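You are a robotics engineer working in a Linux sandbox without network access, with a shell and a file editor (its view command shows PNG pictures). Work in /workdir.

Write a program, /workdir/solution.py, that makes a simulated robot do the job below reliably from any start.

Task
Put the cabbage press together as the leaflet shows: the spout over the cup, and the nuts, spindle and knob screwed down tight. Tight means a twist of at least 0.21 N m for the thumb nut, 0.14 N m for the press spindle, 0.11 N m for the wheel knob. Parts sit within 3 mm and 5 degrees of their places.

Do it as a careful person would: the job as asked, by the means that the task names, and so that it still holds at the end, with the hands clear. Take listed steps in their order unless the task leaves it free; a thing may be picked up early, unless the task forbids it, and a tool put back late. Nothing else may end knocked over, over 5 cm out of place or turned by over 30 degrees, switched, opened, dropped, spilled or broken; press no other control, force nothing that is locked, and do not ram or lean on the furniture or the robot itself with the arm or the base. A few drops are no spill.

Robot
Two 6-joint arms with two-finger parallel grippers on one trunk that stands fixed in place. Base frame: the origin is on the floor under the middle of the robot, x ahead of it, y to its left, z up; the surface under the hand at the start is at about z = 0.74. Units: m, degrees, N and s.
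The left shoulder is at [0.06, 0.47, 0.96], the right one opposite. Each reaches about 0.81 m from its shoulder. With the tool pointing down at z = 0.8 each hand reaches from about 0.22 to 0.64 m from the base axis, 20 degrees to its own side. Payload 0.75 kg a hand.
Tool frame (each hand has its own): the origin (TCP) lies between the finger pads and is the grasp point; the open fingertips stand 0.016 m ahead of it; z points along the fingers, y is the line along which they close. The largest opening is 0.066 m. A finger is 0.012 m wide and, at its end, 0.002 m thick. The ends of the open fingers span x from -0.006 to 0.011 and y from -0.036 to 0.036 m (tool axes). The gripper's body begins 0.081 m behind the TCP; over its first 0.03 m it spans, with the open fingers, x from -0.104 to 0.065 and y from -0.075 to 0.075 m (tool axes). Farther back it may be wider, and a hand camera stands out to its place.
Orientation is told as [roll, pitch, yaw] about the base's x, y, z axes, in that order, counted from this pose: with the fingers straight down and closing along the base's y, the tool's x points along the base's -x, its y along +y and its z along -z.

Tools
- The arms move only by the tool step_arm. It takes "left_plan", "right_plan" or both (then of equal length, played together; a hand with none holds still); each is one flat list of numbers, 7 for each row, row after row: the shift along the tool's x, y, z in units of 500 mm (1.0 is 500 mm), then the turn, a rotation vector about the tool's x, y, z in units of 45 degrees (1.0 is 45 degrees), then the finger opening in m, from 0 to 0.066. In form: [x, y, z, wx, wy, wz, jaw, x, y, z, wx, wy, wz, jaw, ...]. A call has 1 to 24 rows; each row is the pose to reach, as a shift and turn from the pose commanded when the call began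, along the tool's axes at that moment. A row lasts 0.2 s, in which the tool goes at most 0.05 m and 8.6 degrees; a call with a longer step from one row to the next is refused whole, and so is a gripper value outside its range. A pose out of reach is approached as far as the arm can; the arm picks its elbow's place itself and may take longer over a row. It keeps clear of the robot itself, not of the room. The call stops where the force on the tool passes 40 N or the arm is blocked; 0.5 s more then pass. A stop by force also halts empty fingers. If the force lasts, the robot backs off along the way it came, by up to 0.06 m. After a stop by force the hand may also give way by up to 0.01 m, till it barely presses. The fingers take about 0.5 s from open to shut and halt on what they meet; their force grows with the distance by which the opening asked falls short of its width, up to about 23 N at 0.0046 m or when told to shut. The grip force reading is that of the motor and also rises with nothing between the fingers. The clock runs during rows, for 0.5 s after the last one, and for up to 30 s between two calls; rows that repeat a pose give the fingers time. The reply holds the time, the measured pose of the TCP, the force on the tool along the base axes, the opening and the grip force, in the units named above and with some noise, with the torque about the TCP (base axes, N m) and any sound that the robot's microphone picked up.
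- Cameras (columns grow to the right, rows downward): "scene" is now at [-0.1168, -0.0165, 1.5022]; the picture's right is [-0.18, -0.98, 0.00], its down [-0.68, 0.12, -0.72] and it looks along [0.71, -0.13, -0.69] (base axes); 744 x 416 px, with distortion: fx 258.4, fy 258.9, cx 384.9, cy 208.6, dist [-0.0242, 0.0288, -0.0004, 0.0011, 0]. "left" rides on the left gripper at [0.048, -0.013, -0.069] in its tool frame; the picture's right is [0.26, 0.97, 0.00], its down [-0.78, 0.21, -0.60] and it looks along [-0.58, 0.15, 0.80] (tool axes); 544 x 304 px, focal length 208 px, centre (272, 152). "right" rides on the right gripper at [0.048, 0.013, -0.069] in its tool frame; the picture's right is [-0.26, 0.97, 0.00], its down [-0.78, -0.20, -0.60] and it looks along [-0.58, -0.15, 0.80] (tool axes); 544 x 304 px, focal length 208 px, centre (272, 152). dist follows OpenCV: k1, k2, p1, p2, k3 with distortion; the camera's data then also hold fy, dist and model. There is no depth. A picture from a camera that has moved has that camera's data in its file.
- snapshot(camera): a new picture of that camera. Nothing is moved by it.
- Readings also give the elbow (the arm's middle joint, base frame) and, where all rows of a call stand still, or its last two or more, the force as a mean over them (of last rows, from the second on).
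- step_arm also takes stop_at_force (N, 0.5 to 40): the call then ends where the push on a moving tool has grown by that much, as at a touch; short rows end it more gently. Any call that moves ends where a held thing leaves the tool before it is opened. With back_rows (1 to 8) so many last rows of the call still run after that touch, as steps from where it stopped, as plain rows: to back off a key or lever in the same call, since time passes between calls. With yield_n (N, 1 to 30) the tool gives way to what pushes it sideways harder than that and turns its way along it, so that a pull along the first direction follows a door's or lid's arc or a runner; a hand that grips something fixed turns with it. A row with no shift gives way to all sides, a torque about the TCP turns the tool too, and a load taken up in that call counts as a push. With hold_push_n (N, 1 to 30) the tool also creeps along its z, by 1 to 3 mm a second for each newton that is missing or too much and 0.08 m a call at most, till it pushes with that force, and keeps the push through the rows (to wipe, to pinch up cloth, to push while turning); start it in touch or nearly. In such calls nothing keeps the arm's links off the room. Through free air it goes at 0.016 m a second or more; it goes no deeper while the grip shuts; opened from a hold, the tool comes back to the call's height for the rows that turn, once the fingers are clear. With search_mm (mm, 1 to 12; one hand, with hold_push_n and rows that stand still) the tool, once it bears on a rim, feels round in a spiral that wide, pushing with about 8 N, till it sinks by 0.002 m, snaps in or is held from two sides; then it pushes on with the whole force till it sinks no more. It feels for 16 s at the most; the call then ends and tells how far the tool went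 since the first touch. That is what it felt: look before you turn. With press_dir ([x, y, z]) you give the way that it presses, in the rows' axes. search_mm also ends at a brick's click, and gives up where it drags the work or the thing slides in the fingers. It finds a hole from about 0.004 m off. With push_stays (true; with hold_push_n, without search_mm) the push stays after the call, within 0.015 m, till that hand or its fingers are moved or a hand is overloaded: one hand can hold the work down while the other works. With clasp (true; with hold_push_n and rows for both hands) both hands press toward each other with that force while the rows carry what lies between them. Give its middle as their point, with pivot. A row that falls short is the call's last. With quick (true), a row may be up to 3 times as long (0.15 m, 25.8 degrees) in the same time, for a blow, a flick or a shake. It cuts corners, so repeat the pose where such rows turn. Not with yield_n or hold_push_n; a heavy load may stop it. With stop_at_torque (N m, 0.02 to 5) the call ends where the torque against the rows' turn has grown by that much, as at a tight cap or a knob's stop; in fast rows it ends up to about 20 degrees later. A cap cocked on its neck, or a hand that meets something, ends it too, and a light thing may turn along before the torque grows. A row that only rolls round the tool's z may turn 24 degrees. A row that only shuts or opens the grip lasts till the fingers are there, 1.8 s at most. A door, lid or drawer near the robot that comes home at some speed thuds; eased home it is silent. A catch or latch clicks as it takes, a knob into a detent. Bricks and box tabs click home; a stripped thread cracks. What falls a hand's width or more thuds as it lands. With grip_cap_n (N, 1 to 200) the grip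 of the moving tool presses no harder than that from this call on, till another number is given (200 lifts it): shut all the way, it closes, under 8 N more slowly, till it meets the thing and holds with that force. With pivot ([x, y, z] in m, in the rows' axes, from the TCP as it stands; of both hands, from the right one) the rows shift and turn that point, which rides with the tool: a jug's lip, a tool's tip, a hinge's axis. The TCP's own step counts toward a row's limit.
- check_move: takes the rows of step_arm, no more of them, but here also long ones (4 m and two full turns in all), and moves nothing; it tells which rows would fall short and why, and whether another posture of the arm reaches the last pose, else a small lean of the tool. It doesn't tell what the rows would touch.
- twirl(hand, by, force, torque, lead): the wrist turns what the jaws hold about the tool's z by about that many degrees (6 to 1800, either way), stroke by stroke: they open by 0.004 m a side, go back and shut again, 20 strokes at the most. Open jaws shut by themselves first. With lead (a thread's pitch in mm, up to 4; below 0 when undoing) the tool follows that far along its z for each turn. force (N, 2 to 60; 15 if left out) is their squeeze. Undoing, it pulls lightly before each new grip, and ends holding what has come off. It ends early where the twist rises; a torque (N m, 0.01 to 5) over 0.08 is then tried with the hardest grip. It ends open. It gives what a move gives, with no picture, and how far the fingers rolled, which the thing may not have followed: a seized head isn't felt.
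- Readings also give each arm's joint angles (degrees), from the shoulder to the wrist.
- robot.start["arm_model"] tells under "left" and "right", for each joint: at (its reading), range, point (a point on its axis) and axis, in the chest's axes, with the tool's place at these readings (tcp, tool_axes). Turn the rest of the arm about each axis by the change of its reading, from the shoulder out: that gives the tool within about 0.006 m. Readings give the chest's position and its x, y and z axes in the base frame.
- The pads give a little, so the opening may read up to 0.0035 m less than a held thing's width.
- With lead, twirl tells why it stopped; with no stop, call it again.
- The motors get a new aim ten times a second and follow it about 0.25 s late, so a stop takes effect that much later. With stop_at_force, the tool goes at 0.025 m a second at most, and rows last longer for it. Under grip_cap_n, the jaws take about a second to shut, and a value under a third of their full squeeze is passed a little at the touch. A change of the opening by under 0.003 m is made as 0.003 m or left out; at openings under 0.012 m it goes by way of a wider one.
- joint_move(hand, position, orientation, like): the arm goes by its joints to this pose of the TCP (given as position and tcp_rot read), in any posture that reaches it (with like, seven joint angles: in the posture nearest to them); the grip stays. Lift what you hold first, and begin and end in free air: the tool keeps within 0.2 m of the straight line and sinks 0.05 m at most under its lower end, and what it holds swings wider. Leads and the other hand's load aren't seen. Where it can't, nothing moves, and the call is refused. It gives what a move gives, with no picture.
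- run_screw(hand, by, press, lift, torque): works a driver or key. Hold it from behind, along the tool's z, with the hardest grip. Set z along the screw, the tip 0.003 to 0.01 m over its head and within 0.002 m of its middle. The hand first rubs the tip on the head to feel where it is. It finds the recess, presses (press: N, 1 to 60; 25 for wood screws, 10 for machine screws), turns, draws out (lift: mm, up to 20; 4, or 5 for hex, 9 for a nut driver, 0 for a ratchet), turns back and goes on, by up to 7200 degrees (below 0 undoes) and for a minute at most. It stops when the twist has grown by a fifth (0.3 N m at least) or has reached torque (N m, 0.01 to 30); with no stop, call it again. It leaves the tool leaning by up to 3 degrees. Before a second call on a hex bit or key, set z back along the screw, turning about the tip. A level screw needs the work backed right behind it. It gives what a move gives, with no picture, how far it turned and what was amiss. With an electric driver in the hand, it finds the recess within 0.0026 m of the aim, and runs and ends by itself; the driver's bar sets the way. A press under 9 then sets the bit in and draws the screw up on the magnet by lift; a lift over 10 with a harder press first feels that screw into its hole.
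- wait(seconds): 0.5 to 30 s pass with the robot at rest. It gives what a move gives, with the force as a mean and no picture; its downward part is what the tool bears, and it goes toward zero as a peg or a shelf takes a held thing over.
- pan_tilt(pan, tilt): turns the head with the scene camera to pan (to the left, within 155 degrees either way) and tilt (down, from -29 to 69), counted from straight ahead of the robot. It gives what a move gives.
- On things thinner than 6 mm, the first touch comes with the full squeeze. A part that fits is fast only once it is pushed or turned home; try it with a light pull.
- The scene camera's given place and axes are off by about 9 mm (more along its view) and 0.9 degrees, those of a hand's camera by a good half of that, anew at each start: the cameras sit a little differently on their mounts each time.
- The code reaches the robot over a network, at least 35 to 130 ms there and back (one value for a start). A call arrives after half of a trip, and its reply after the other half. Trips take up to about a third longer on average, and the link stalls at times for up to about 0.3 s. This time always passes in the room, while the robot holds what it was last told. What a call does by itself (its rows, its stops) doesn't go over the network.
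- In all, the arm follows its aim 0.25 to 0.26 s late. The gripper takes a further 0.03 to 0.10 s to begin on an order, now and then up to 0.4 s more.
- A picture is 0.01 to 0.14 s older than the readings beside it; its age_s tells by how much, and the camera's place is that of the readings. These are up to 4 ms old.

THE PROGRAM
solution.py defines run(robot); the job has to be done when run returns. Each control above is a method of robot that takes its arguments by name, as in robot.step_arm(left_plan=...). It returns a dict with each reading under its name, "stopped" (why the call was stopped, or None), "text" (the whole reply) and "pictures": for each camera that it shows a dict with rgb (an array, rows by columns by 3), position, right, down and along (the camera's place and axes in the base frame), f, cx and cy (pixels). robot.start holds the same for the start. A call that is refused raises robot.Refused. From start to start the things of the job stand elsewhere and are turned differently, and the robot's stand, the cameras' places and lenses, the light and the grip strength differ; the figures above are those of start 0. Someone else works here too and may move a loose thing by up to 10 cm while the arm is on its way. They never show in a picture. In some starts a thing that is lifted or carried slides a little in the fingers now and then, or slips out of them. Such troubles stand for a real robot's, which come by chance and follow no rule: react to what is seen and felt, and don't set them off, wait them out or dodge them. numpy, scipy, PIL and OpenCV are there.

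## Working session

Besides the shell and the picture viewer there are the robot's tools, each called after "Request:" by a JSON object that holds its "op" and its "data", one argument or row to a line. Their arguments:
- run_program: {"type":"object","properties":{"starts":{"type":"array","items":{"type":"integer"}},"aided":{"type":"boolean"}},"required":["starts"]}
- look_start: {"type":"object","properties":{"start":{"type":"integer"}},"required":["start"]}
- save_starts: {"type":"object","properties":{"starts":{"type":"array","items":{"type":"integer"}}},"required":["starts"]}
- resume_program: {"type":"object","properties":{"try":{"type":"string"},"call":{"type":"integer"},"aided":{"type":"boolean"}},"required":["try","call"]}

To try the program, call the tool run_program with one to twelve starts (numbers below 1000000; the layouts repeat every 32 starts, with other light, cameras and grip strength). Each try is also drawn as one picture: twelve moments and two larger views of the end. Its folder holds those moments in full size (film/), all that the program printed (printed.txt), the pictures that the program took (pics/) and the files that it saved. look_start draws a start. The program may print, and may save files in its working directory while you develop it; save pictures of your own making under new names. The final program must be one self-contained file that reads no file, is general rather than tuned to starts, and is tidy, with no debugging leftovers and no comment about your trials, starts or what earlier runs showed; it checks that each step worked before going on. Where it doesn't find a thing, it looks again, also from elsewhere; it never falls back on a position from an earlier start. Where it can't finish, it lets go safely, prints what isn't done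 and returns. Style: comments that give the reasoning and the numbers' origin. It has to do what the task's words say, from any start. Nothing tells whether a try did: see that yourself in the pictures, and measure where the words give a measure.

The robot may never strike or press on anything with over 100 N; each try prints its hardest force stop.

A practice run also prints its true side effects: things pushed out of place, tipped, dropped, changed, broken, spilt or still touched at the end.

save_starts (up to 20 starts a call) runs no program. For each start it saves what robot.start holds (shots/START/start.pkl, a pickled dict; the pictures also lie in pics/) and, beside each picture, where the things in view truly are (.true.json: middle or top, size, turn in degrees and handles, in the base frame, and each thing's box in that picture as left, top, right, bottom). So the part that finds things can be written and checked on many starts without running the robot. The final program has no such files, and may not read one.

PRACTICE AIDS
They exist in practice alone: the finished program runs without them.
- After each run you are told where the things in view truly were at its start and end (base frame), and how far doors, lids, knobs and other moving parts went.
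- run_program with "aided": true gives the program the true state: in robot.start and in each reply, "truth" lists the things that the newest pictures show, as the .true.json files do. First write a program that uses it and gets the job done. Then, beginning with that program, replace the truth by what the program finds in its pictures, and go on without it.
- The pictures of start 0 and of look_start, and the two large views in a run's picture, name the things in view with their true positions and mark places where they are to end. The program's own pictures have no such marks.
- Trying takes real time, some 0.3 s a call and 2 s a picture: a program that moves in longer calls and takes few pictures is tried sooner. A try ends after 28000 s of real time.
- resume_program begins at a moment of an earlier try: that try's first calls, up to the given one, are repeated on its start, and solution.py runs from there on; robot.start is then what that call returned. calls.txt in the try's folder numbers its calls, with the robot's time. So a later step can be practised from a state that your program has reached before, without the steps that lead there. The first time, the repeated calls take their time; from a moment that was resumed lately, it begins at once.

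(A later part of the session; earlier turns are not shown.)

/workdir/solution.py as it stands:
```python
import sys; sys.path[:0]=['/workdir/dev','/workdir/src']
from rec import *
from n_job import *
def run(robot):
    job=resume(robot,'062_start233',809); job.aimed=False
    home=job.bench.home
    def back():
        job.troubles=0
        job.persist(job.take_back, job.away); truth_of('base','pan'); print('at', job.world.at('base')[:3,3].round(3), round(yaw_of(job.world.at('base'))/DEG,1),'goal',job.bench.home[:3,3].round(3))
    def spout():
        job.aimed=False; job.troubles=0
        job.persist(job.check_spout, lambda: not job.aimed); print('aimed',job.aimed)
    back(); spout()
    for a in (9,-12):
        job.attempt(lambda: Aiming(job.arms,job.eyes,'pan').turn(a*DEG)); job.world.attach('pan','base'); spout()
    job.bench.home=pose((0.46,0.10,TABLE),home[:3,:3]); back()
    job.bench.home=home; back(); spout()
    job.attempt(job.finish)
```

```bash
cd /workdir; grep "SLID\|SPOUT\|TURN\|MOUTH\|TRUTH juice pan\|TRUTH press base\|ACTION\|TROUBLE\|====" runs/064_start233/log.txt | cut -c1-150; grep -o "w=[0-9.]*/3[0-9.]*" runs/064_start233/log.txt | tr '\n' ' '
```

```text
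==== [] None after call 809 t=0.0 cpu=1
ACTION slide base [ 0.456 -0.042  0.74 ] t 0.0
   SLID 0 5 [[0.1, -0.1], [0.2, -0.5]] [[3.0, 12.0, 6.0], [-3.0, 14.0, 6.0]]
   SLID 1 5 [[3.3, 2.8], [-0.8, 0.8]] [[3.0, 12.0, 6.0], [-3.0, 14.0, 6.0]]
   SLID 2 5 [[4.8, 3.5], [0.2, -1.6]] [[3.0, 12.0, 6.0], [-3.0, 14.0, 6.0]]
   SLID 3 5 [[4.4, 3.5], [0.0, -1.3]] [[4.0, 12.0, 6.0], [-3.0, 14.0, 6.0]]
   SLID 4 5 [[4.1, 3.6], [-2.2, -0.8]] [[5.0, 11.0, 6.0], [-3.0, 15.0, 6.0]]
   SLID 5 5 [[4.8, 4.1], [-1.7, 0.1]] [[6.0, 12.0, 6.0], [-3.0, 16.0, 6.0]]
==== [] None after call 829 t=1405.0 cpu=3
ACTION slide base [ 0.585 -0.042  0.74 ] t 1405.0
   SLID 0 6 [[-2.0, 0.6], [-1.6, 0.5]] [[13.0, -2.0, 6.0], [13.0, 2.0, 6.0]]
   SLID 1 6 [[0.5, 1.0], [0.5, 0.2]] [[13.0, -2.0, 6.0], [13.0, 2.0, 6.0]]
   SLID 2 6 [[0.7, 1.5], [0.9, -1.0]] [[13.0, -1.0, 6.0], [13.0, 3.0, 6.0]]
   SLID 3 6 [[1.5, 2.5], [0.0, -2.0]] [[13.0, -1.0, 6.0], [13.0, 3.0, 6.0]]
   SLID 4 6 [[2.7, 3.7], [0.2, -2.4]] [[13.0, -1.0, 6.0], [13.0, 3.0, 6.0]]
   SLID 5 6 [[1.8, 3.9], [0.3, -2.7]] [[14.0, -1.0, 6.0], [13.0, 3.0, 6.0]]
   SLID 6 6 [[2.3, 3.7], [1.1, -3.4]] [[14.0, -1.0, 6.0], [13.0, 3.0, 6.0]]
        TRUTH juice pan [0.572, -0.042, 0.795] yaw -89.0 tilt 0 [0.78, 0.81] 
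        TRUTH press base [0.556, -0.042, 0.823] yaw -90.0 tilt 0 [0.74, 0.907] 
==== [] None after call 850 t=1437.5 cpu=6
   MOUTH 0.0 contrast 1.23 second 0.02 from [ 0.12 -0.01  0.09]
   SPOUT -1.9
        TRUTH juice pan [0.572, -0.042, 0.795] yaw -89.0 tilt 0 [0.78, 0.81] 
        TRUTH press base [0.556, -0.042, 0.823] yaw -90.0 tilt 0 [0.74, 0.907] 
   TURN 9.0 short 12.5
   TURN 9.0 short -0.5
==== [] None after call 866 t=1466.2 cpu=7
   MOUTH 0.0 contrast 1.73 second 0.27 from [0.12 0.01 0.09]
   SPOUT -10.9
        TRUTH juice pan [0.573, -0.044, 0.795] yaw -80.0 tilt 0 [0.78, 0.81] 
        TRUTH press base [0.556, -0.042, 0.823] yaw -90.0 tilt 0 [0.74, 0.907] 
   TURN -10.9 short 14.6
   TURN -10.9 short 1.1
   TURN -10.9 short 0.7
   MOUTH 0.0 contrast 1.51 second 0.05 from [ 0.12 -0.01  0.09]
   SPOUT -0.2
        TRUTH juice pan [0.572, -0.042, 0.795] yaw -91.0 tilt 0 [0.78, 0.81] 
        TRUTH press base [0.556, -0.042, 0.823] yaw -90.0 tilt 0 [0.74, 0.907] 
   TURN -12.0 short 15.7
   TURN -12.0 short 0.5
==== [] None after call 899 t=1524.2 cpu=10
   MOUTH 0.0 contrast 1.75 second 0.3 from [0.12 0.02 0.08]
   SPOUT 10.8
        TRUTH juice pan [0.573, -0.04, 0.795] yaw -102.0 tilt 0 [0.78, 0.81] 
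        TRUTH press base [0.556, -0.042, 0.823] yaw -90.0 tilt 0 [0.74, 0.907] 
   TURN 10.8 short 14.6
   TURN 10.8 short 0.1
   MOUTH 1.5 contrast 1.41 second 0.03 from [ 0.12 -0.01  0.09]
   SPOUT 0.4
        TRUTH juice pan [0.573, -0.042, 0.795] yaw -92.0 tilt 0 [0.78, 0.81] 
        TRUTH press base [0.556, -0.042, 0.823] yaw -90.0 tilt 0 [0.74, 0.907] 
==== [] None after call 918 t=1560.8 cpu=12
ACTION slide base [0.582 0.1   0.74 ] t 1560.8
   SLID 0 6 [[-0.1, -0.0], [0.1, -0.5]] [[3.0, 13.0, 6.0], [-3.0, 13.0, 6.0]]
   SLID 1 6 [[2.1, 4.6], [-3.0, 4.4]] [[3.0, 13.0, 6.0], [-3.0, 13.0, 6.0]]
   SLID 2 6 [[4.1, 7.8], [-6.5, 8.1]] [[3.0, 14.0, 6.0], [-3.0, 14.0, 6.0]]
   SLID 3 6 [[3.9, 8.0], [-7.4, 8.9]] [[4.0, 15.0, 6.0], [-4.0, 15.0, 6.0]]
   SLID 4 6 [[-1.1, 3.0], [-4.9, 5.0]] [[5.0, 18.0, 6.0], [-6.0, 16.0, 6.0]]
   SLID 5 6 [[-2.2, -0.1], [-2.8, 2.5]] [[4.0, 20.0, 6.0], [-7.0, 16.0, 6.0]]
   SLID 6 6 [[-3.6, -1.7], [-2.1, 1.0]] [[4.0, 20.0, 6.0], [-7.0, 16.0, 6.0]]
==== [] None after call 938 t=1590.0 cpu=15
ACTION slide base [0.47 0.1  0.74] t 1590.0
   SLID 0 5 [[0.8, 0.1], [0.8, -0.0]] [[-13.0, 2.0, 6.0], [-13.0, -2.0, 6.0]]
   SLID 1 5 [[-0.6, -0.6], [1.4, 0.3]] [[-13.0, 2.0, 6.0], [-13.0, -2.0, 6.0]]
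   SLID 2 5 [[-1.0, -2.2], [0.4, -0.4]] [[-13.0, 2.0, 6.0], [-12.0, -2.0, 6.0]]
   SLID 3 5 [[-2.7, -2.8], [0.2, -0.5]] [[-13.0, 2.0, 6.0], [-12.0, -2.0, 6.0]]
   SLID 4 5 [[-2.4, -3.8], [1.2, -1.1]] [[-13.0, 2.0, 6.0], [-12.0, -2.0, 6.0]]
   SLID 5 5 [[-4.8, -3.3], [-0.2, -0.6]] [[-14.0, 0.0, 6.0], [-12.0, -2.0, 6.0]]
        TRUTH juice pan [0.462, 0.105, 0.795] yaw -92.0 tilt 0 [0.78, 0.81] 
        TRUTH press base [0.446, 0.105, 0.823] yaw -91.0 tilt 0 [0.74, 0.907] 
==== [] None after call 957 t=1618.3 cpu=18
ACTION slide base [ 0.473 -0.042  0.74 ] t 1618.3
   SLID 0 6 [[-0.1, 0.4], [-0.4, 1.0]] [[-3.0, -14.0, 6.0], [3.0, -12.0, 6.0]]
   SLID 1 6 [[-0.1, 0.4], [2.0, -0.4]] [[-3.0, -13.0, 6.0], [3.0, -13.0, 6.0]]
   SLID 2 6 [[0.8, 1.2], [2.2, -1.5]] [[-3.0, -13.0, 6.0], [3.0, -13.0, 6.0]]
   SLID 3 6 [[-2.6, -0.9], [2.8, -3.6]] [[-2.0, -14.0, 6.0], [3.0, -12.0, 6.0]]
   SLID 4 6 [[-1.0, -0.0], [1.8, -2.0]] [[-3.0, -13.0, 6.0], [4.0, -13.0, 6.0]]
   SLID 5 6 [[-3.8, 1.3], [0.2, -0.7]] [[-3.0, -13.0, 6.0], [4.0, -13.0, 6.0]]
   SLID 6 6 [[-5.3, 0.2], [-0.0, -1.5]] [[-4.0, -13.0, 6.0], [4.0, -13.0, 6.0]]
==== [] None after call 978 t=1650.2 cpu=20
ACTION slide base [ 0.585 -0.042  0.74 ] t 1650.2
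   SLID 0 5 [[-1.4, 0.8], [-2.0, -0.1]] [[13.0, -1.0, 6.0], [13.0, 1.0, 6.0]]
   SLID 1 5 [[-1.7, 0.2], [0.5, -2.0]] [[13.0, -1.0, 6.0], [13.0, 1.0, 6.0]]
   SLID 2 5 [[-1.4, -0.2], [2.0, -3.8]] [[12.0, -1.0, 6.0], [13.0, 1.0, 6.0]]
   SLID 3 5 [[-0.6, -0.0], [2.9, -4.8]] [[12.0, -2.0, 6.0], [13.0, 0.0, 6.0]]
   SLID 4 5 [[2.1, 2.3], [2.0, -5.4]] [[12.0, -2.0, 6.0], [14.0, -0.0, 6.0]]
   SLID 5 5 [[2.9, 4.7], [-0.5, -4.6]] [[12.0, -3.0, 6.0], [14.0, -1.0, 6.0]]
        TRUTH juice pan [0.572, -0.039, 0.795] yaw -90.0 tilt 0 [0.78, 0.81] 
        TRUTH press base [0.556, -0.039, 0.823] yaw -89.0 tilt 0 [0.74, 0.907] 
==== [] None after call 998 t=1682.8 cpu=23
   MOUTH -0.2 contrast 1.28 second 0.04 from [ 0.12 -0.01  0.09]
   SPOUT 0.6
        TRUTH juice pan [0.572, -0.039, 0.795] yaw -90.0 tilt 0 [0.78, 0.81] 
        TRUTH press base [0.556, -0.039, 0.823] yaw -89.0 tilt 0 [0.74, 0.907] 
        TRUTH juice pan [0.572, -0.039, 0.795] yaw -90.0 tilt 0 [0.78, 0.81] 
        TRUTH press base [0.556, -0.039, 0.823] yaw -89.0 tilt 0 [0.74, 0.907] 
w=18.5/33.2 w=18.8/33.3 w=18.5/33.3 w=18.8/33.2 w=18.2/33.5 w=18.2/32.9 w=18.2/32.5 w=16.8/33.4 w=18.2/32.8 w=16.8/33.5 w=18.2/33.0 w=17.2/33.5 w=18.2/32.4 w=17.2/32.9 w=17.8/33.2 w=17.2/33.0 w=19.1/33.5 w=18.5/33.1 w=19.1/32.9 w=18.5/32.6 w=19.1/32.6 w=18.5/33.0 w=19.1/33.8 w=17.8/32.8 w=19.1/32.4 w=16.8/33.6 w=19.1/32.9 w=16.5/33.1 w=19.1/33.5 w=16.2/33.5 w=18.8/33.2 w=16.2/32.7 w=18.8/32.4 w=16.2/33.0 w=9.6/32.9 w=9.6/32.9 w=9.6/33.0 w=9.6/32.4 w=9.6/33.4 w=9.6/33.0 w=9.6/33.0 w=9.6/33.1 w=9.6/32.5 w=9.6/33.1 w=9.6/33.2 w=9.6/33.1 w=9.6/32.9 w=18.8/32.6 w=18.2/33.3 w=18.8/32.7 w=18.2/32.7 w=19.1/33.2 w=18.2/32.2 w=19.1/32.6 w=17.8/33.4 w=19.1/32.7 w=18.2/33.3 w=18.5/32.9 w=18.5/33.3 w=18.2/32.7 w=18.5/33.3 w=18.2/32.9 w=18.5/32.9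 w=18.2/33.7 w=18.5/32.6 w=17.8/33.3 w=18.8/32.8 w=17.8/33.5 w=18.8/32.9 w=17.8/33.3 w=19.1/33.0 w=18.2/32.7 w=18.8/33.3 w=18.2/32.7 w=18.8/33.0 w=18.2/32.6 w=18.8/33.0 w=18.2/33.0 w=18.8/33.5 w=18.2/33.2 w=18.8/32.8 w=18.2/33.2 w=18.5/33.0 w=18.2/32.8 w=18.5/33.1 w=18.2/32.6 w=18.5/33.2 w=17.8/32.7 w=18.2/33.1 w=17.8/32.7 w=18.2/33.1 w=18.2/32.9 w=17.8/33.0 w=18.2/32.8 w=17.8/33.3 w=18.5/32.7 w=17.8/33.3 w=18.5/32.7 w=17.8/32.8 w=17.5/32.5 w=18.5/32.9 w=17.2/32.9 w=18.5/33.3 w=16.8/33.4 w=18.2/32.8 w=16.8/32.7 w=18.2/33.5 w=16.5/32.8 w=18.2/32.3 w=16.2/32.9 w=16.8/33.0 w=16.2/32.9 w=16.5/33.3 w=16.2/32.8 w=16.5/33.1 
```

```bash
cd /workdir/dev; export OMP_NUM_THREADS=1 OPENBLAS_NUM_THREADS=1; (timeout 400 python3 mock.py 16 > /tmp/m1.txt 2>&1 &  timeout 400 python3 mock.py 19 > /tmp/m2.txt 2>&1; wait); cat /tmp/m1.txt /tmp/m2.txt | cut -c1-600; cat stub.py; ls ../runs | grep -o "start[0-9]*" | sort -u | tr '\n' ' '
```

```text
Trouble: the press turns instead of sliding.
All parts are in and screwed down.
16 cup:l0.4 ~spe:r3.0 >>(0.40,-0.02) pan:l0.2 bat:l0.0 plr:r0.1 slt:r0.0 slt:r1.2 bem:r0.1 nut:l0.2 >>(0.38,-0.03) nut:r0.0 spe:r1.7 whl:r0.1 knb:l0.4 >>(0.48,0.00) | done t=903 gap=-6@t=432 cpu=161 [(0.22, 0, 36), (0.22, 9, 36), (0.15, -4, 36)]
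Trouble: the press turns instead of sliding.
All parts are in and screwed down.
19 cup:l0.2 pan:l0.2 bat:l0.1 plr:l0.6 ~bem:r0.9 >>(0.40,0.04) slt:r1.0 slt:r2.5 bem:r0.4 nut:l0.1 nut:l1.1 spe:r3.6 whl:r0.8 knb:l0.3 >>(0.40,0.11) >>(0.54,0.10) | done t=899 gap=0@t=691 cpu=53 [(0.15, -3, 37), (0.15, 6, 37), (0.15, 7, 37)]
import sys; sys.path[:0]=['/workdir/dev','/workdir/src']
from rec import *
from n_job import *
start0 start1 start103 start106 start111 start117 start12 start128 start129 start130 start131 start134 start135 start14 start160 start161 start162 start163 start164 start165 start166 start167 start168 start169 start170 start171 start172 start173 start174 start175 start176 start177 start178 start179 start180 start181 start182 start183 start184 start185 start186 start187 start188 start189 start190 start191 start196 start2 start206 start208 start210 start216 start217 start218 start219 start220 start221 start222 start223 start224 start225 start226 start227 start228 start229 start230 start231 start232 start233 start234 start235 start236 start237 start238 start239 start33 start39 start4 start6 start64 start7 start77 start79 start96 start99 
```

```bash
cd /workdir; cp dev/stub.py solution.py; cp -r src bak/c15b_src
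```

```text
(no output)
```

Request:
{"op": "run_program", "data": {
  "starts": [240,241,242,243,244,245,246,247],
  "aided": true
}}

```text
start 240: the program ran to its end; ended at 1223 s after 598 calls; force stops 0; side effects: none; picture: runs/065_start240/film.png
truly, at the start (base frame, m): juice cup middle [0.328, 0.093, 0.753], turned -81.0 degrees; juice pan middle [0.382, 0.231, 0.755], turned -106.0 degrees; slatted press basket middle [0.561, 0.264, 0.771], turned -9.0 degrees; press plunger middle [0.352, -0.191, 0.772], turned -92.0 degrees; column sleeve middle [0.587, -0.192, 0.812], turned -84.0 degrees; column sleeve middle [0.593, -0.247, 0.812], turned -84.0 degrees; cross beam middle [0.448, -0.245, 0.748], turned -86.0 degrees; hand wheel middle [0.321, -0.308, 0.747], turned 11.0 degrees; thumb nut middle [0.272, -0.064, 0.747], turned -3.0 degrees; thumb nut middle [0.51, -0.164, 0.747], turned 22.0 degrees; press spindle middle [0.338, -0.064, 0.753], turned 163.0 degrees; wheel knob middle [0.333, 0.365, 0.751], turned -98.0 degrees; press base middle [0.469, 0.01, 0.823], turned -90.0 degrees; press leaflet middle [0.737, 0.075, 0.873], turned -90.0 degrees; peg board middle [0.593, -0.252, 0.758], turned -84.0 degrees
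truly, at the end (base frame, m): juice cup middle [0.407, 0.003, 0.767], turned 141.0 degrees; juice pan middle [0.476, 0.001, 0.795], turned -91.0 degrees; slatted press basket middle [0.485, 0.0, 0.821], turned 37.0 degrees; press plunger middle [0.484, -0.001, 0.827], turned -168.0 degrees; column sleeve middle [0.488, 0.085, 0.814], turned -103.0 degrees; column sleeve middle [0.484, -0.085, 0.814], turned -126.0 degrees; cross beam middle [0.485, 0.001, 0.883], turned -92.0 degrees; hand wheel middle [0.321, -0.308, 0.747], turned 11.0 degrees; thumb nut middle [0.272, -0.064, 0.747], turned -3.0 degrees; thumb nut middle [0.51, -0.164, 0.747], turned 22.0 degrees; press spindle middle [0.401, 0.201, 0.753], turned 57.0 degrees; wheel knob middle [0.333, 0.365, 0.751], turned -98.0 degrees; purple pot lid middle [0.397, 0.555, 0.755], turned -90.0 degrees; blue pot lid middle [0.31, 0.605, 0.755], turned -90.0 degrees; yellow dip pot middle [0.485, 0.555, 0.762], turned -90.0 degrees; red pot lid middle [0.397, 0.64, 0.755], turned -90.0 degrees
Trouble: the nut left is not where it was.
Trouble: the nut left lies otherwise than it seemed.
Trouble: the nut left does not sit right.
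Trouble: the nut left is not where it was.
Trouble: the nut left does not go in.
Trouble: the nut left is not where it was.
Not done: the nut left is not in; the nut right is not in; the spindle is not in; the wheel is not in; the knob is not in.

start 241: the program ran to its end; ended at 1513 s after 898 calls; force stops 0; side effects: none; picture: runs/065_start241/film.png
truly, at the start (base frame, m): juice cup middle [0.439, 0.105, 0.753], turned -97.0 degrees; juice pan middle [0.419, 0.272, 0.755], turned 99.0 degrees; slatted press basket middle [0.609, 0.207, 0.771], turned -84.0 degrees; press plunger middle [0.42, -0.117, 0.772], turned 6.0 degrees; column sleeve middle [0.644, -0.165, 0.812], turned -64.0 degrees; column sleeve middle [0.668, -0.215, 0.812], turned -64.0 degrees; cross beam middle [0.559, -0.233, 0.748], turned -82.0 degrees; hand wheel middle [0.44, -0.3, 0.747], turned -81.0 degrees; thumb nut middle [0.432, -0.012, 0.747], turned -101.0 degrees; thumb nut middle [0.37, -0.025, 0.747], turned 71.0 degrees; press spindle middle [0.755, -0.298, 0.753], turned -55.0 degrees; wheel knob middle [0.713, 0.285, 0.751], turned 104.0 degrees; press base middle [0.569, 0.01, 0.823], turned -90.0 degrees
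truly, at the end (base frame, m): juice cup middle [0.504, 0.009, 0.767], turned -158.0 degrees; juice pan middle [0.573, 0.009, 0.795], turned -91.0 degrees; slatted press basket middle [0.582, 0.008, 0.821], turned -113.0 degrees; press plunger middle [0.583, 0.009, 0.827], turned -84.0 degrees; column sleeve middle [0.583, 0.094, 0.814], turned -55.0 degrees; column sleeve middle [0.582, -0.077, 0.814], turned -83.0 degrees; cross beam middle [0.582, 0.008, 0.883], turned -90.0 degrees; hand wheel middle [0.581, 0.008, 0.924], turned -151.0 degrees; thumb nut middle [0.583, 0.094, 0.898], turned 170.0 degrees; thumb nut middle [0.582, -0.076, 0.898], turned 107.0 degrees; press spindle middle [0.582, 0.008, 0.902], turned 31.0 degrees; wheel knob middle [0.582, 0.008, 0.942], turned 27.0 degrees; blue pot lid middle [0.41, 0.605, 0.755], turned -90.0 degrees; purple pot lid middle [0.497, 0.555, 0.755], turned -90.0 degrees; green pot lid middle [0.41, 0.69, 0.755], turned -90.0 degrees; red pot lid middle [0.497, 0.64, 0.755], turned -90.0 degrees
Trouble: the beam does not go all the way down.
All parts are in and screwed down.

start 242: the program ran to its end; ended at 1470 s after 876 calls; force stops 0; side effects: none; picture: runs/065_start242/film.png
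truly, at the start (base frame, m): juice cup middle [0.384, 0.304, 0.753], turned -72.0 degrees; juice pan middle [0.406, 0.535, 0.755], turned -137.0 degrees; slatted press basket middle [0.594, 0.37, 0.771], turned 31.0 degrees; press plunger middle [0.391, -0.021, 0.772], turned -97.0 degrees; column sleeve middle [0.612, -0.01, 0.812], turned -101.0 degrees; column sleeve middle [0.601, -0.064, 0.812], turned -101.0 degrees; cross beam middle [0.489, -0.083, 0.748], turned -82.0 degrees; hand wheel middle [0.352, -0.156, 0.747], turned -4.0 degrees; thumb nut middle [0.338, 0.189, 0.747], turned 9.0 degrees; thumb nut middle [0.308, -0.012, 0.747], turned -68.0 degrees; press spindle middle [0.366, -0.142, 0.758], turned 11.0 degrees; wheel knob middle [0.634, 0.503, 0.751], turned 44.0 degrees; peg board middle [0.6, -0.069, 0.758], turned -101.0 degrees; press base middle [0.519, 0.16, 0.823], turned -90.0 degrees
truly, at the end (base frame, m): juice cup middle [0.451, 0.157, 0.767], turned -54.0 degrees; juice pan middle [0.521, 0.161, 0.795], turned -88.0 degrees; slatted press basket middle [0.53, 0.161, 0.821], turned 126.0 degrees; press plunger middle [0.531, 0.161, 0.827], turned -62.0 degrees; column sleeve middle [0.527, 0.246, 0.814], turned 161.0 degrees; column sleeve middle [0.534, 0.076, 0.814], turned -28.0 degrees; cross beam middle [0.531, 0.162, 0.883], turned -88.0 degrees; hand wheel middle [0.53, 0.162, 0.924], turned -133.0 degrees; thumb nut middle [0.527, 0.246, 0.898], turned -42.0 degrees; thumb nut middle [0.534, 0.076, 0.898], turned 64.0 degrees; press spindle middle [0.531, 0.162, 0.902], turned -160.0 degrees; wheel knob middle [0.531, 0.162, 0.942], turned 1.0 degrees; press base middle [0.504, 0.16, 0.823], turned -88.0 degrees
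Trouble: sliding the press: stopped in row 4 (right hand): the arm was blocked; the commanded pose is now the measured one.
All parts are in and screwed down.

start 243: the program ran to its end; ended at 1395 s after 802 calls; force stops 0; side effects: none; picture: runs/065_start243/film.png
truly, at the start (base frame, m): juice cup middle [0.366, 0.151, 0.753], turned -74.0 degrees; juice pan middle [0.409, 0.345, 0.755], turned 43.0 degrees; slatted press basket middle [0.578, 0.328, 0.771], turned 96.0 degrees; press plunger middle [0.41, -0.077, 0.772], turned 171.0 degrees; column sleeve middle [0.613, -0.052, 0.812], turned -76.0 degrees; column sleeve middle [0.627, -0.105, 0.812], turned -76.0 degrees; cross beam middle [0.508, -0.121, 0.748], turned -97.0 degrees; hand wheel middle [0.36, -0.2, 0.747], turned -101.0 degrees; thumb nut middle [0.31, 0.212, 0.747], turned 164.0 degrees; thumb nut middle [0.677, 0.189, 0.747], turned 155.0 degrees; press spindle middle [0.339, -0.117, 0.754], turned 112.0 degrees; wheel knob middle [0.67, 0.286, 0.751], turned 117.0 degrees; press base middle [0.519, 0.11, 0.823], turned -90.0 degrees
truly, at the end (base frame, m): juice cup middle [0.453, 0.109, 0.767], turned -44.0 degrees; juice pan middle [0.522, 0.111, 0.795], turned -90.0 degrees; slatted press basket middle [0.532, 0.111, 0.821], turned 141.0 degrees; press plunger middle [0.533, 0.111, 0.827], turned -158.0 degrees; column sleeve middle [0.531, 0.196, 0.814], turned -90.0 degrees; column sleeve middle [0.533, 0.025, 0.814], turned -20.0 degrees; cross beam middle [0.531, 0.11, 0.883], turned -89.0 degrees; hand wheel middle [0.53, 0.11, 0.924], turned 137.0 degrees; thumb nut middle [0.53, 0.196, 0.898], turned 131.0 degrees; thumb nut middle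 [0.533, 0.026, 0.898], turned 60.0 degrees; press spindle middle [0.531, 0.11, 0.902], turned 50.0 degrees; wheel knob middle [0.531, 0.11, 0.942], turned 87.0 degrees; purple pot lid middle [0.447, 0.655, 0.755], turned -90.0 degrees; blue pot lid middle [0.36, 0.705, 0.755], turned -90.0 degrees
Trouble: the spout does not show where it should.
All parts are in and screwed down.

start 244: the program ran to its end; ended at 1289 s after 779 calls; force stops 0; side effects: cp base was pushed out of place; picture: runs/065_start244/film.png
truly, at the start (base frame, m): juice cup middle [0.321, 0.139, 0.753], turned 14.0 degrees; juice pan middle [0.443, 0.359, 0.755], turned -86.0 degrees; slatted press basket middle [0.71, 0.367, 0.771], turned -60.0 degrees; press plunger middle [0.333, -0.095, 0.772], turned -173.0 degrees; column sleeve middle [0.611, -0.092, 0.812], turned -91.0 degrees; column sleeve middle [0.61, -0.147, 0.812], turned -91.0 degrees; cross beam middle [0.491, -0.141, 0.748], turned -89.0 degrees; hand wheel middle [0.359, -0.21, 0.747], turned 4.0 degrees; thumb nut middle [0.296, 0.357, 0.747], turned 12.0 degrees; thumb nut middle [0.317, 0.063, 0.747], turned -80.0 degrees; press spindle middle [0.413, -0.062, 0.754], turned -86.0 degrees; wheel knob middle [0.572, 0.477, 0.751], turned 111.0 degrees; press base middle [0.469, 0.11, 0.823], turned -90.0 degrees; peg board middle [0.61, -0.152, 0.758], turned -91.0 degrees
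truly, at the end (base frame, m): juice cup middle [0.281, 0.098, 0.767], turned 62.0 degrees; juice pan middle [0.348, 0.106, 0.795], turned -87.0 degrees; slatted press basket middle [0.359, 0.107, 0.821], turned -39.0 degrees; press plunger middle [0.361, 0.107, 0.827], turned -153.0 degrees; column sleeve middle [0.349, 0.192, 0.814], turned -31.0 degrees; column sleeve middle [0.366, 0.023, 0.814], turned -48.0 degrees; cross beam middle [0.358, 0.107, 0.883], turned -84.0 degrees; hand wheel middle [0.358, 0.107, 0.924], turned -102.0 degrees; thumb nut middle [0.349, 0.192, 0.898], turned -48.0 degrees; thumb nut middle [0.367, 0.022, 0.898], turned 72.0 degrees; press spindle middle [0.358, 0.107, 0.902], turned 171.0 degrees; wheel knob middle [0.358, 0.107, 0.942], turned 55.0 degrees; purple pot lid middle [0.397, 0.655, 0.755], turned -90.0 degrees; press base middle [0.332, 0.104, 0.823], turned -84.0 degrees; blue pot lid middle [0.31, 0.705, 0.755], turned -90.0 degrees; yellow dip pot middle [0.485, 0.655, 0.762], turned -90.0 degrees
Trouble: no way was found to slide the press back.
Trouble: no way was found to slide the press back.
Trouble: no way was found to slide the press back.
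Trouble: no way was found to slide the press back.
Trouble: no way was found to slide the press back.
Not done: the press is not back in its place; the spout is not seen to point at the cup.

start 245: the program ran to its end; ended at 1246 s after 734 calls; force stops 0; side effects: none; picture: runs/065_start245/film.png
truly, at the start (base frame, m): juice cup middle [0.298, 0.13, 0.753], turned -107.0 degrees; juice pan middle [0.326, 0.275, 0.755], turned -8.0 degrees; slatted press basket middle [0.47, 0.323, 0.771], turned 175.0 degrees; press plunger middle [0.31, -0.093, 0.772], turned -72.0 degrees; column sleeve middle [0.575, -0.149, 0.812], turned -101.0 degrees; column sleeve middle [0.565, -0.203, 0.812], turned -101.0 degrees; cross beam middle [0.468, -0.2, 0.748], turned -92.0 degrees; hand wheel middle [0.367, -0.266, 0.747], turned 170.0 degrees; thumb nut middle [0.32, 0.015, 0.747], turned -149.0 degrees; thumb nut middle [0.395, -0.107, 0.747], turned -82.0 degrees; press spindle middle [0.625, -0.247, 0.754], turned 119.0 degrees; wheel knob middle [0.498, 0.416, 0.751], turned -70.0 degrees; press base middle [0.469, 0.06, 0.823], turned -90.0 degrees; peg board middle [0.564, -0.208, 0.758], turned -101.0 degrees; press leaflet middle [0.685, 0.13, 0.873], turned -87.0 degrees
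truly, at the end (base frame, m): juice cup middle [0.403, 0.056, 0.767], turned -62.0 degrees; juice pan middle [0.472, 0.057, 0.795], turned -88.0 degrees; slatted press basket middle [0.482, 0.058, 0.821], turned 86.0 degrees; press plunger middle [0.484, 0.058, 0.827], turned -56.0 degrees; column sleeve middle [0.48, 0.144, 0.814], turned -125.0 degrees; column sleeve middle [0.485, -0.027, 0.814], turned -92.0 degrees; cross beam middle [0.482, 0.058, 0.883], turned -89.0 degrees; hand wheel middle [0.482, 0.057, 0.924], turned 62.0 degrees; thumb nut middle [0.48, 0.143, 0.898], turned 106.0 degrees; thumb nut middle [0.484, -0.027, 0.898], turned -131.0 degrees; press spindle middle [0.482, 0.058, 0.902], turned -89.0 degrees; wheel knob middle [0.482, 0.058, 0.942], turned -39.0 degrees; purple pot lid middle [0.397, 0.605, 0.755], turned -90.0 degrees; blue pot lid middle [0.31, 0.655, 0.755], turned -90.0 degrees; yellow dip pot middle [0.485, 0.605, 0.762], turned -90.0 degrees; red dip pot middle [0.57, 0.52, 0.762], turned -90.0 degrees
All parts are in and screwed down.

start 246: the program ran to its end; ended at 1424 s after 858 calls; force stops 0; side effects: none; picture: runs/065_start246/film.png
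truly, at the start (base frame, m): juice cup middle [0.335, 0.19, 0.753], turned 173.0 degrees; juice pan middle [0.356, 0.344, 0.755], turned -68.0 degrees; slatted press basket middle [0.587, 0.331, 0.771], turned 164.0 degrees; press plunger middle [0.389, -0.081, 0.772], turned -95.0 degrees; column sleeve middle [0.605, -0.08, 0.812], turned -83.0 degrees; column sleeve middle [0.611, -0.134, 0.812], turned -83.0 degrees; cross beam middle [0.507, -0.143, 0.748], turned -72.0 degrees; hand wheel middle [0.365, -0.218, 0.747], turned -49.0 degrees; thumb nut middle [0.286, 0.088, 0.747], turned 0.0 degrees; thumb nut middle [0.324, 0.001, 0.747], turned 89.0 degrees; press spindle middle [0.631, 0.042, 0.754], turned 156.0 degrees; wheel knob middle [0.565, 0.458, 0.751], turned -104.0 degrees; press base middle [0.469, 0.11, 0.823], turned -90.0 degrees; peg board middle [0.612, -0.139, 0.758], turned -83.0 degrees
truly, at the end (base frame, m): juice cup middle [0.402, 0.104, 0.767], turned 180.0 degrees; juice pan middle [0.471, 0.109, 0.795], turned -89.0 degrees; slatted press basket middle [0.481, 0.11, 0.821], turned 108.0 degrees; press plunger middle [0.482, 0.11, 0.827], turned -78.0 degrees; column sleeve middle [0.475, 0.194, 0.814], turned -9.0 degrees; column sleeve middle [0.486, 0.024, 0.814], turned -49.0 degrees; cross beam middle [0.482, 0.11, 0.883], turned -86.0 degrees; hand wheel middle [0.481, 0.11, 0.924], turned 92.0 degrees; thumb nut middle [0.476, 0.195, 0.898], turned -112.0 degrees; thumb nut middle [0.486, 0.025, 0.898], turned 65.0 degrees; press spindle middle [0.482, 0.11, 0.902], turned -57.0 degrees; wheel knob middle [0.482, 0.11, 0.942], turned 171.0 degrees; purple pot lid middle [0.397, 0.655, 0.755], turned -90.0 degrees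; blue pot lid middle [0.31, 0.705, 0.755], turned -90.0 degrees; yellow dip pot middle [0.485, 0.655, 0.762], turned -90.0 degrees
Trouble: the nut left is not where it was.
All parts are in and screwed down.

start 247: the program ran to its end; ended at 2716 s after 1252 calls; force stops 0; side effects: none; picture: runs/065_start247/film.png
truly, at the start (base frame, m): juice cup middle [0.375, 0.189, 0.753], turned -40.0 degrees; juice pan middle [0.407, 0.322, 0.755], turned -164.0 degrees; slatted press basket middle [0.57, 0.423, 0.771], turned 79.0 degrees; press plunger middle [0.385, -0.06, 0.772], turned -93.0 degrees; column sleeve middle [0.651, -0.074, 0.812], turned -109.0 degrees; column sleeve middle [0.633, -0.126, 0.812], turned -109.0 degrees; cross beam middle [0.495, -0.132, 0.748], turned -88.0 degrees; hand wheel middle [0.4, -0.196, 0.747], turned -87.0 degrees; thumb nut middle [0.333, 0.044, 0.747], turned -172.0 degrees; thumb nut middle [0.317, -0.205, 0.747], turned -30.0 degrees; press spindle middle [0.59, -0.092, 0.753], turned -166.0 degrees; wheel knob middle [0.535, 0.566, 0.751], turned 54.0 degrees; press base middle [0.519, 0.11, 0.823], turned -90.0 degrees; peg board middle [0.632, -0.13, 0.758], turned -109.0 degrees
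truly, at the end (base frame, m): juice cup middle [0.449, 0.103, 0.767], turned 54.0 degrees; juice pan middle [0.518, 0.109, 0.795], turned -88.0 degrees; slatted press basket middle [0.527, 0.109, 0.821], turned -23.0 degrees; press plunger middle [0.529, 0.109, 0.827], turned -73.0 degrees; column sleeve middle [0.523, 0.194, 0.814], turned -112.0 degrees; column sleeve middle [0.533, 0.024, 0.814], turned -125.0 degrees; cross beam middle [0.528, 0.109, 0.883], turned -86.0 degrees; hand wheel middle [0.528, 0.109, 0.924], turned 154.0 degrees; thumb nut middle [0.523, 0.194, 0.898], turned -176.0 degrees; thumb nut middle [0.533, 0.024, 0.898], turned -99.0 degrees; press spindle middle [0.528, 0.109, 0.902], turned -117.0 degrees; wheel knob middle [0.528, 0.109, 0.942], turned 69.0 degrees; purple pot lid middle [0.447, 0.655, 0.755], turned -90.0 degrees; blue pot lid middle [0.36, 0.705, 0.755], turned -90.0 degrees
Trouble: the cup is not where it was.
Trouble: the spindle is not where it was.
Trouble: the spindle is not where it was.
Trouble: the spindle is not where it was.
Trouble: not found: the spindle.
Trouble: lifting the beam: stopped in row 4 (right hand): the held thing left the tool; the commanded pose is now the measured one.
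Trouble: lifting the nut left: stopped in row 4 (left hand): the held thing left the tool; the commanded pose is now the measured one.
All parts are in and screwed down.
```

```bash
cd /workdir; grep -n "====\|ACTION\|TROUBLE" runs/065_start240/log.txt | cut -c1-170 | tail -42; echo; grep -n "====\|ACTION\|TROUBLE\|SLID" runs/065_start244/log.txt | cut -c1-170 | grep -v "====" ; grep -n "====" runs/065_start244/log.txt | tail -12; tail -22 runs/065_start244/log.txt | cut -c1-150
```

```text
491:ACTION relay nut left ('left', np.float64(3.2), array([0.277, 0.138, 0.755]), 'tilt', 15) t 283.6
499:TROUBLE the nut left is not where it was
515:==== ['pan'] None after call 106 t=308.6 cpu=197
681:==== ['pan'] None after call 128 t=373.5 cpu=220
682:ACTION relay nut left ('left', np.float64(3.4), array([0.282, 0.144, 0.755]), 'tilt', 15) t 373.5
731:==== ['pan'] None after call 148 t=427.1 cpu=246
732:ACTION slide base [ 0.415 -0.02   0.74 ] t 427.1
770:==== ['pan'] None after call 166 t=477.4 cpu=268
771:ACTION put pan ('left', np.float64(0.2), array([ 0.418, -0.018,  0.78 ]), 'tilt', 0) t 477.4
834:==== ['basket'] pan after call 188 t=535.5 cpu=301
879:==== ['basket'] None after call 205 t=568.0 cpu=303
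880:ACTION put basket ('left', np.float64(0.0), array([ 0.417, -0.018,  0.79 ]), 'tilt', 0) t 568.0
952:==== ['plunger'] None after call 230 t=611.9 cpu=322
953:ACTION put plunger ('right', np.float64(0.1), array([ 0.417, -0.018,  0.795]), 'tilt', 10) t 611.9
1036:==== ['sleeve right'] None after call 257 t=657.6 cpu=335
1037:ACTION put sleeve right ('right', np.float64(0.0), array([ 0.415, -0.103,  0.754]), 'tilt', 10) t 657.6
1166:==== ['sleeve left'] None after call 290 t=695.8 cpu=344
1167:ACTION put sleeve left ('right', np.float64(1.6), array([0.418, 0.067, 0.754]), 'tilt', 40) t 695.8
1375:==== ['beam'] None after call 333 t=745.0 cpu=355
1376:ACTION put beam ('right', np.float64(0.2), array([ 0.416, -0.018,  0.875]), 'tilt', 10) t 745.0
1521:==== ['nut left'] None after call 365 t=783.5 cpu=368
1522:ACTION put nut left ('left', np.float64(3.3), array([0.418, 0.067, 0.898]), 'tilt', 80) t 783.5
1528:TROUBLE the nut left lies otherwise than it seemed
1545:==== ['nut left'] None after call 367 t=789.3 cpu=372
1566:==== ['nut left'] None after call 376 t=806.3 cpu=372
1567:ACTION put nut left ('left', np.float64(2.2), array([0.418, 0.067, 0.898]), 'tilt', 50) t 806.3
1773:TROUBLE the nut left does not sit right
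1790:==== ['nut left'] None after call 420 t=890.5 cpu=385
1811:==== ['nut left'] None after call 429 t=907.9 cpu=386
1812:ACTION put nut left ('left', np.float64(0.1), array([0.418, 0.067, 0.898]), 'tilt', 0) t 907.9
1826:TROUBLE the nut left is not where it was
1842:==== ['nut left'] None after call 434 t=915.1 cpu=388
2128:==== ['nut left'] None after call 467 t=999.0 cpu=426
2129:ACTION put nut left ('left', np.float64(2.7), array([0.417, 0.068, 0.898]), 'tilt', 60) t 999.0
2499:TROUBLE the nut left does not go in
2515:==== ['nut left'] None after call 536 t=1107.9 cpu=446
2562:==== ['nut left'] None after call 556 t=1141.8 cpu=449
2563:ACTION put nut left ('left', np.float64(0.0), array([0.417, 0.068, 0.898]), 'tilt', 0) t 1141.8
2570:TROUBLE the nut left is not where it was
2587:==== ['nut left'] None after call 558 t=1146.5 cpu=451
2711:==== ['nut left'] None after call 574 t=1177.3 cpu=466
2712:ACTION slide base [0.482 0.005 0.74 ] t 1177.3

311:ACTION put cup ('left', np.float64(0.2), array([0.417, 0.106, 0.754]), 'tilt', 0) t 168.9
366:ACTION put pan ('left', np.float64(0.2), array([0.495, 0.105, 0.78 ]), 'tilt', 0) t 201.6
443:ACTION put basket ('left', np.float64(0.9), array([0.495, 0.105, 0.79 ]), 'tilt', 20) t 241.7
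510:ACTION put plunger ('left', np.float64(0.4), array([0.495, 0.105, 0.795]), 'tilt', 20) t 277.5
594:ACTION relay spindle ('right', np.float64(2.1), array([ 0.425, -0.153,  0.749]), 'tilt', 7) t 310.8
633:ACTION relay nut right ('right', np.float64(1.0), array([ 0.308, -0.126,  0.74 ]), 'tilt', 10) t 340.8
673:ACTION slide base [0.351 0.05  0.74 ] t 370.3
698:   SLID 0 7 [[1.0, 0.2], [1.2, 0.5]] [[-13.0, -4.0, 0.0], [-11.0, -6.0, 0.0]]
700:   SLID 1 7 [[-1.5, -0.9], [-0.0, 0.4]] [[-13.0, -4.0, 0.0], [-11.0, -6.0, 0.0]]
702:   SLID 2 7 [[-1.8, -1.2], [0.4, 0.5]] [[-13.0, -4.0, 0.0], [-11.0, -6.0, 0.0]]
704:   SLID 3 7 [[-1.1, -1.9], [0.7, 0.6]] [[-14.0, -3.0, 0.0], [-11.0, -7.0, 0.0]]
706:   SLID 4 7 [[-1.8, -2.0], [-1.0, 0.9]] [[-14.0, -3.0, 0.0], [-11.0, -7.0, 0.0]]
708:   SLID 5 7 [[-2.1, -2.1], [-1.0, 0.9]] [[-14.0, -3.0, 0.0], [-11.0, -7.0, 0.0]]
710:   SLID 6 7 [[-3.2, -2.5], [-0.3, 1.2]] [[-15.0, -3.0, 0.0], [-11.0, -7.0, 0.0]]
712:   SLID 7 7 [[-2.8, -3.3], [-1.8, 0.5]] [[-15.0, -3.0, 0.0], [-11.0, -7.0, 0.0]]
730:ACTION put sleeve right ('right', np.float64(0.4), array([ 0.352, -0.032,  0.754]), 'tilt', 20) t 402.6
886:ACTION put sleeve left ('right', np.float64(2.2), array([0.357, 0.138, 0.754]), 'tilt', 40) t 454.0
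1040:ACTION put beam ('right', np.float64(0.3), array([0.356, 0.054, 0.875]), 'tilt', 20) t 505.2
1187:ACTION put nut left ('left', np.float64(0.1), array([0.357, 0.139, 0.898]), 'tilt', 10) t 542.7
1444:ACTION put nut right ('right', np.float64(0.1), array([ 0.354, -0.031,  0.898]), 'tilt', 0) t 692.6
1702:ACTION put spindle ('right', np.float64(2.7), array([0.356, 0.054, 0.891]), 'tilt', 70) t 830.8
1966:ACTION put wheel ('right', np.float64(0.7), array([0.356, 0.055, 0.916]), 'tilt', 10) t 978.4
2089:ACTION put knob ('left', np.float64(-0.1), array([0.356, 0.055, 0.938]), 'tilt', 0) t 1028.8
2551:ACTION slide base [0.356 0.105 0.74 ] t 1203.5
2593:   SLID 0 3 [[0.8, -1.2], [-1.0, -1.1]] [[3.0, 14.0, 6.0], [-3.0, 12.0, 6.0]]
2595:   SLID 1 3 [[2.2, 0.5], [-5.9, 0.8]] [[3.0, 14.0, 6.0], [-3.0, 12.0, 6.0]]
2597:   SLID 2 3 [[3.7, 2.7], [-9.6, 3.5]] [[3.0, 14.0, 6.0], [-4.0, 12.0, 6.0]]
2599:   SLID 3 3 [[4.5, 2.3], [-10.0, 4.2]] [[4.0, 16.0, 6.0], [-6.0, 10.0, 6.0]]
2601:   SLID 4 3 [[5.1, -0.6], [-10.5, 1.4]] [[4.0, 16.0, 6.0], [-6.0, 10.0, 6.0]]
2637:TROUBLE no way was found to slide the press back
2671:TROUBLE no way was found to slide the press back
2701:TROUBLE no way was found to slide the press back
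2731:TROUBLE no way was found to slide the press back
2761:TROUBLE no way was found to slide the press back
2088:==== ['knob'] None after call 628 t=1028.8 cpu=208
2445:==== [] knob after call 681 t=1101.5 cpu=222
2550:==== [] None after call 727 t=1203.5 cpu=224
2636:==== [] None after call 746 t=1238.9 cpu=227
2654:==== [] None after call 746 t=1238.9 cpu=230
2670:==== [] None after call 756 t=1261.8 cpu=230
2688:==== [] None after call 756 t=1261.8 cpu=233
2700:==== [] None after call 763 t=1269.5 cpu=233
2718:==== [] None after call 763 t=1269.5 cpu=236
2730:==== [] None after call 770 t=1276.9 cpu=236
2748:==== [] None after call 770 t=1276.9 cpu=239
2760:==== [] None after call 777 t=1284.7 cpu=239
        TRUTH yellow dip pot [0.485, 0.655, 0.762] yaw -90.0 tilt 0 [0.74, 0.784] 
        TRUTH juice cup [0.281, 0.098, 0.767] yaw 62.0 tilt 0 [0.754, 0.78] 
        TRUTH juice pan [0.348, 0.106, 0.795] yaw -87.0 tilt 0 [0.78, 0.81] 
        TRUTH slatted press basket [0.359, 0.107, 0.821] yaw -39.0 tilt 0 [0.79, 0.852] 
        TRUTH press plunger [0.361, 0.107, 0.827] yaw -153.0 tilt 0 [0.795, 0.86] 
        TRUTH column sleeve [0.349, 0.192, 0.814] yaw -31.0 tilt 0 [0.754, 0.875] 
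        TRUTH column sleeve [0.366, 0.023, 0.814] yaw -48.0 tilt 0 [0.754, 0.875] 
        TRUTH cross beam [0.358, 0.107, 0.883] yaw -84.0 tilt 0 [0.875, 0.891] 
        TRUTH hand wheel [0.358, 0.107, 0.924] yaw -102.0 tilt 0 [0.917, 0.931] 
        TRUTH thumb nut [0.349, 0.192, 0.898] yaw -48.0 tilt 0 [0.891, 0.906] 
        TRUTH thumb nut [0.367, 0.022, 0.898] yaw 72.0 tilt 0 [0.891, 0.906] 
        TRUTH press spindle [0.358, 0.107, 0.902] yaw 171.0 tilt 0 [0.861, 0.943] 
        TRUTH wheel knob [0.358, 0.107, 0.942] yaw 55.0 tilt 0 [0.931, 0.954] 
        TRUTH purple pot lid [0.397, 0.655, 0.755] yaw -90.0 tilt 0 [0.74, 0.77] 
        TRUTH press base [0.332, 0.104, 0.823] yaw -84.0 tilt 0 [0.74, 0.907] 
        TRUTH blue pot lid [0.31, 0.705, 0.755] yaw -90.0 tilt 0 [0.74, 0.77] 
        TRUTH yellow dip pot [0.485, 0.655, 0.762] yaw -90.0 tilt 0 [0.74, 0.784] 
travel left [0.29 0.4  1.06] spare 20.0 rows 2
      #778 t=1288.5  L n=1 p=[ 290.   399.8 1060.3] F=[1.7, -0.1, 2.1] w=65.7/0.1   
travel right [ 0.29 -0.4   1.06] spare 20.0 rows 2
      #779 t=1289.3  R n=1 p=[ 290.  -400.  1060.5] F=[0.1, -0.3, 0.3] w=65.9/0.0   
END ['the press is not back in its place', 'the spout is not seen to point at the cup'] t 1289.3
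```

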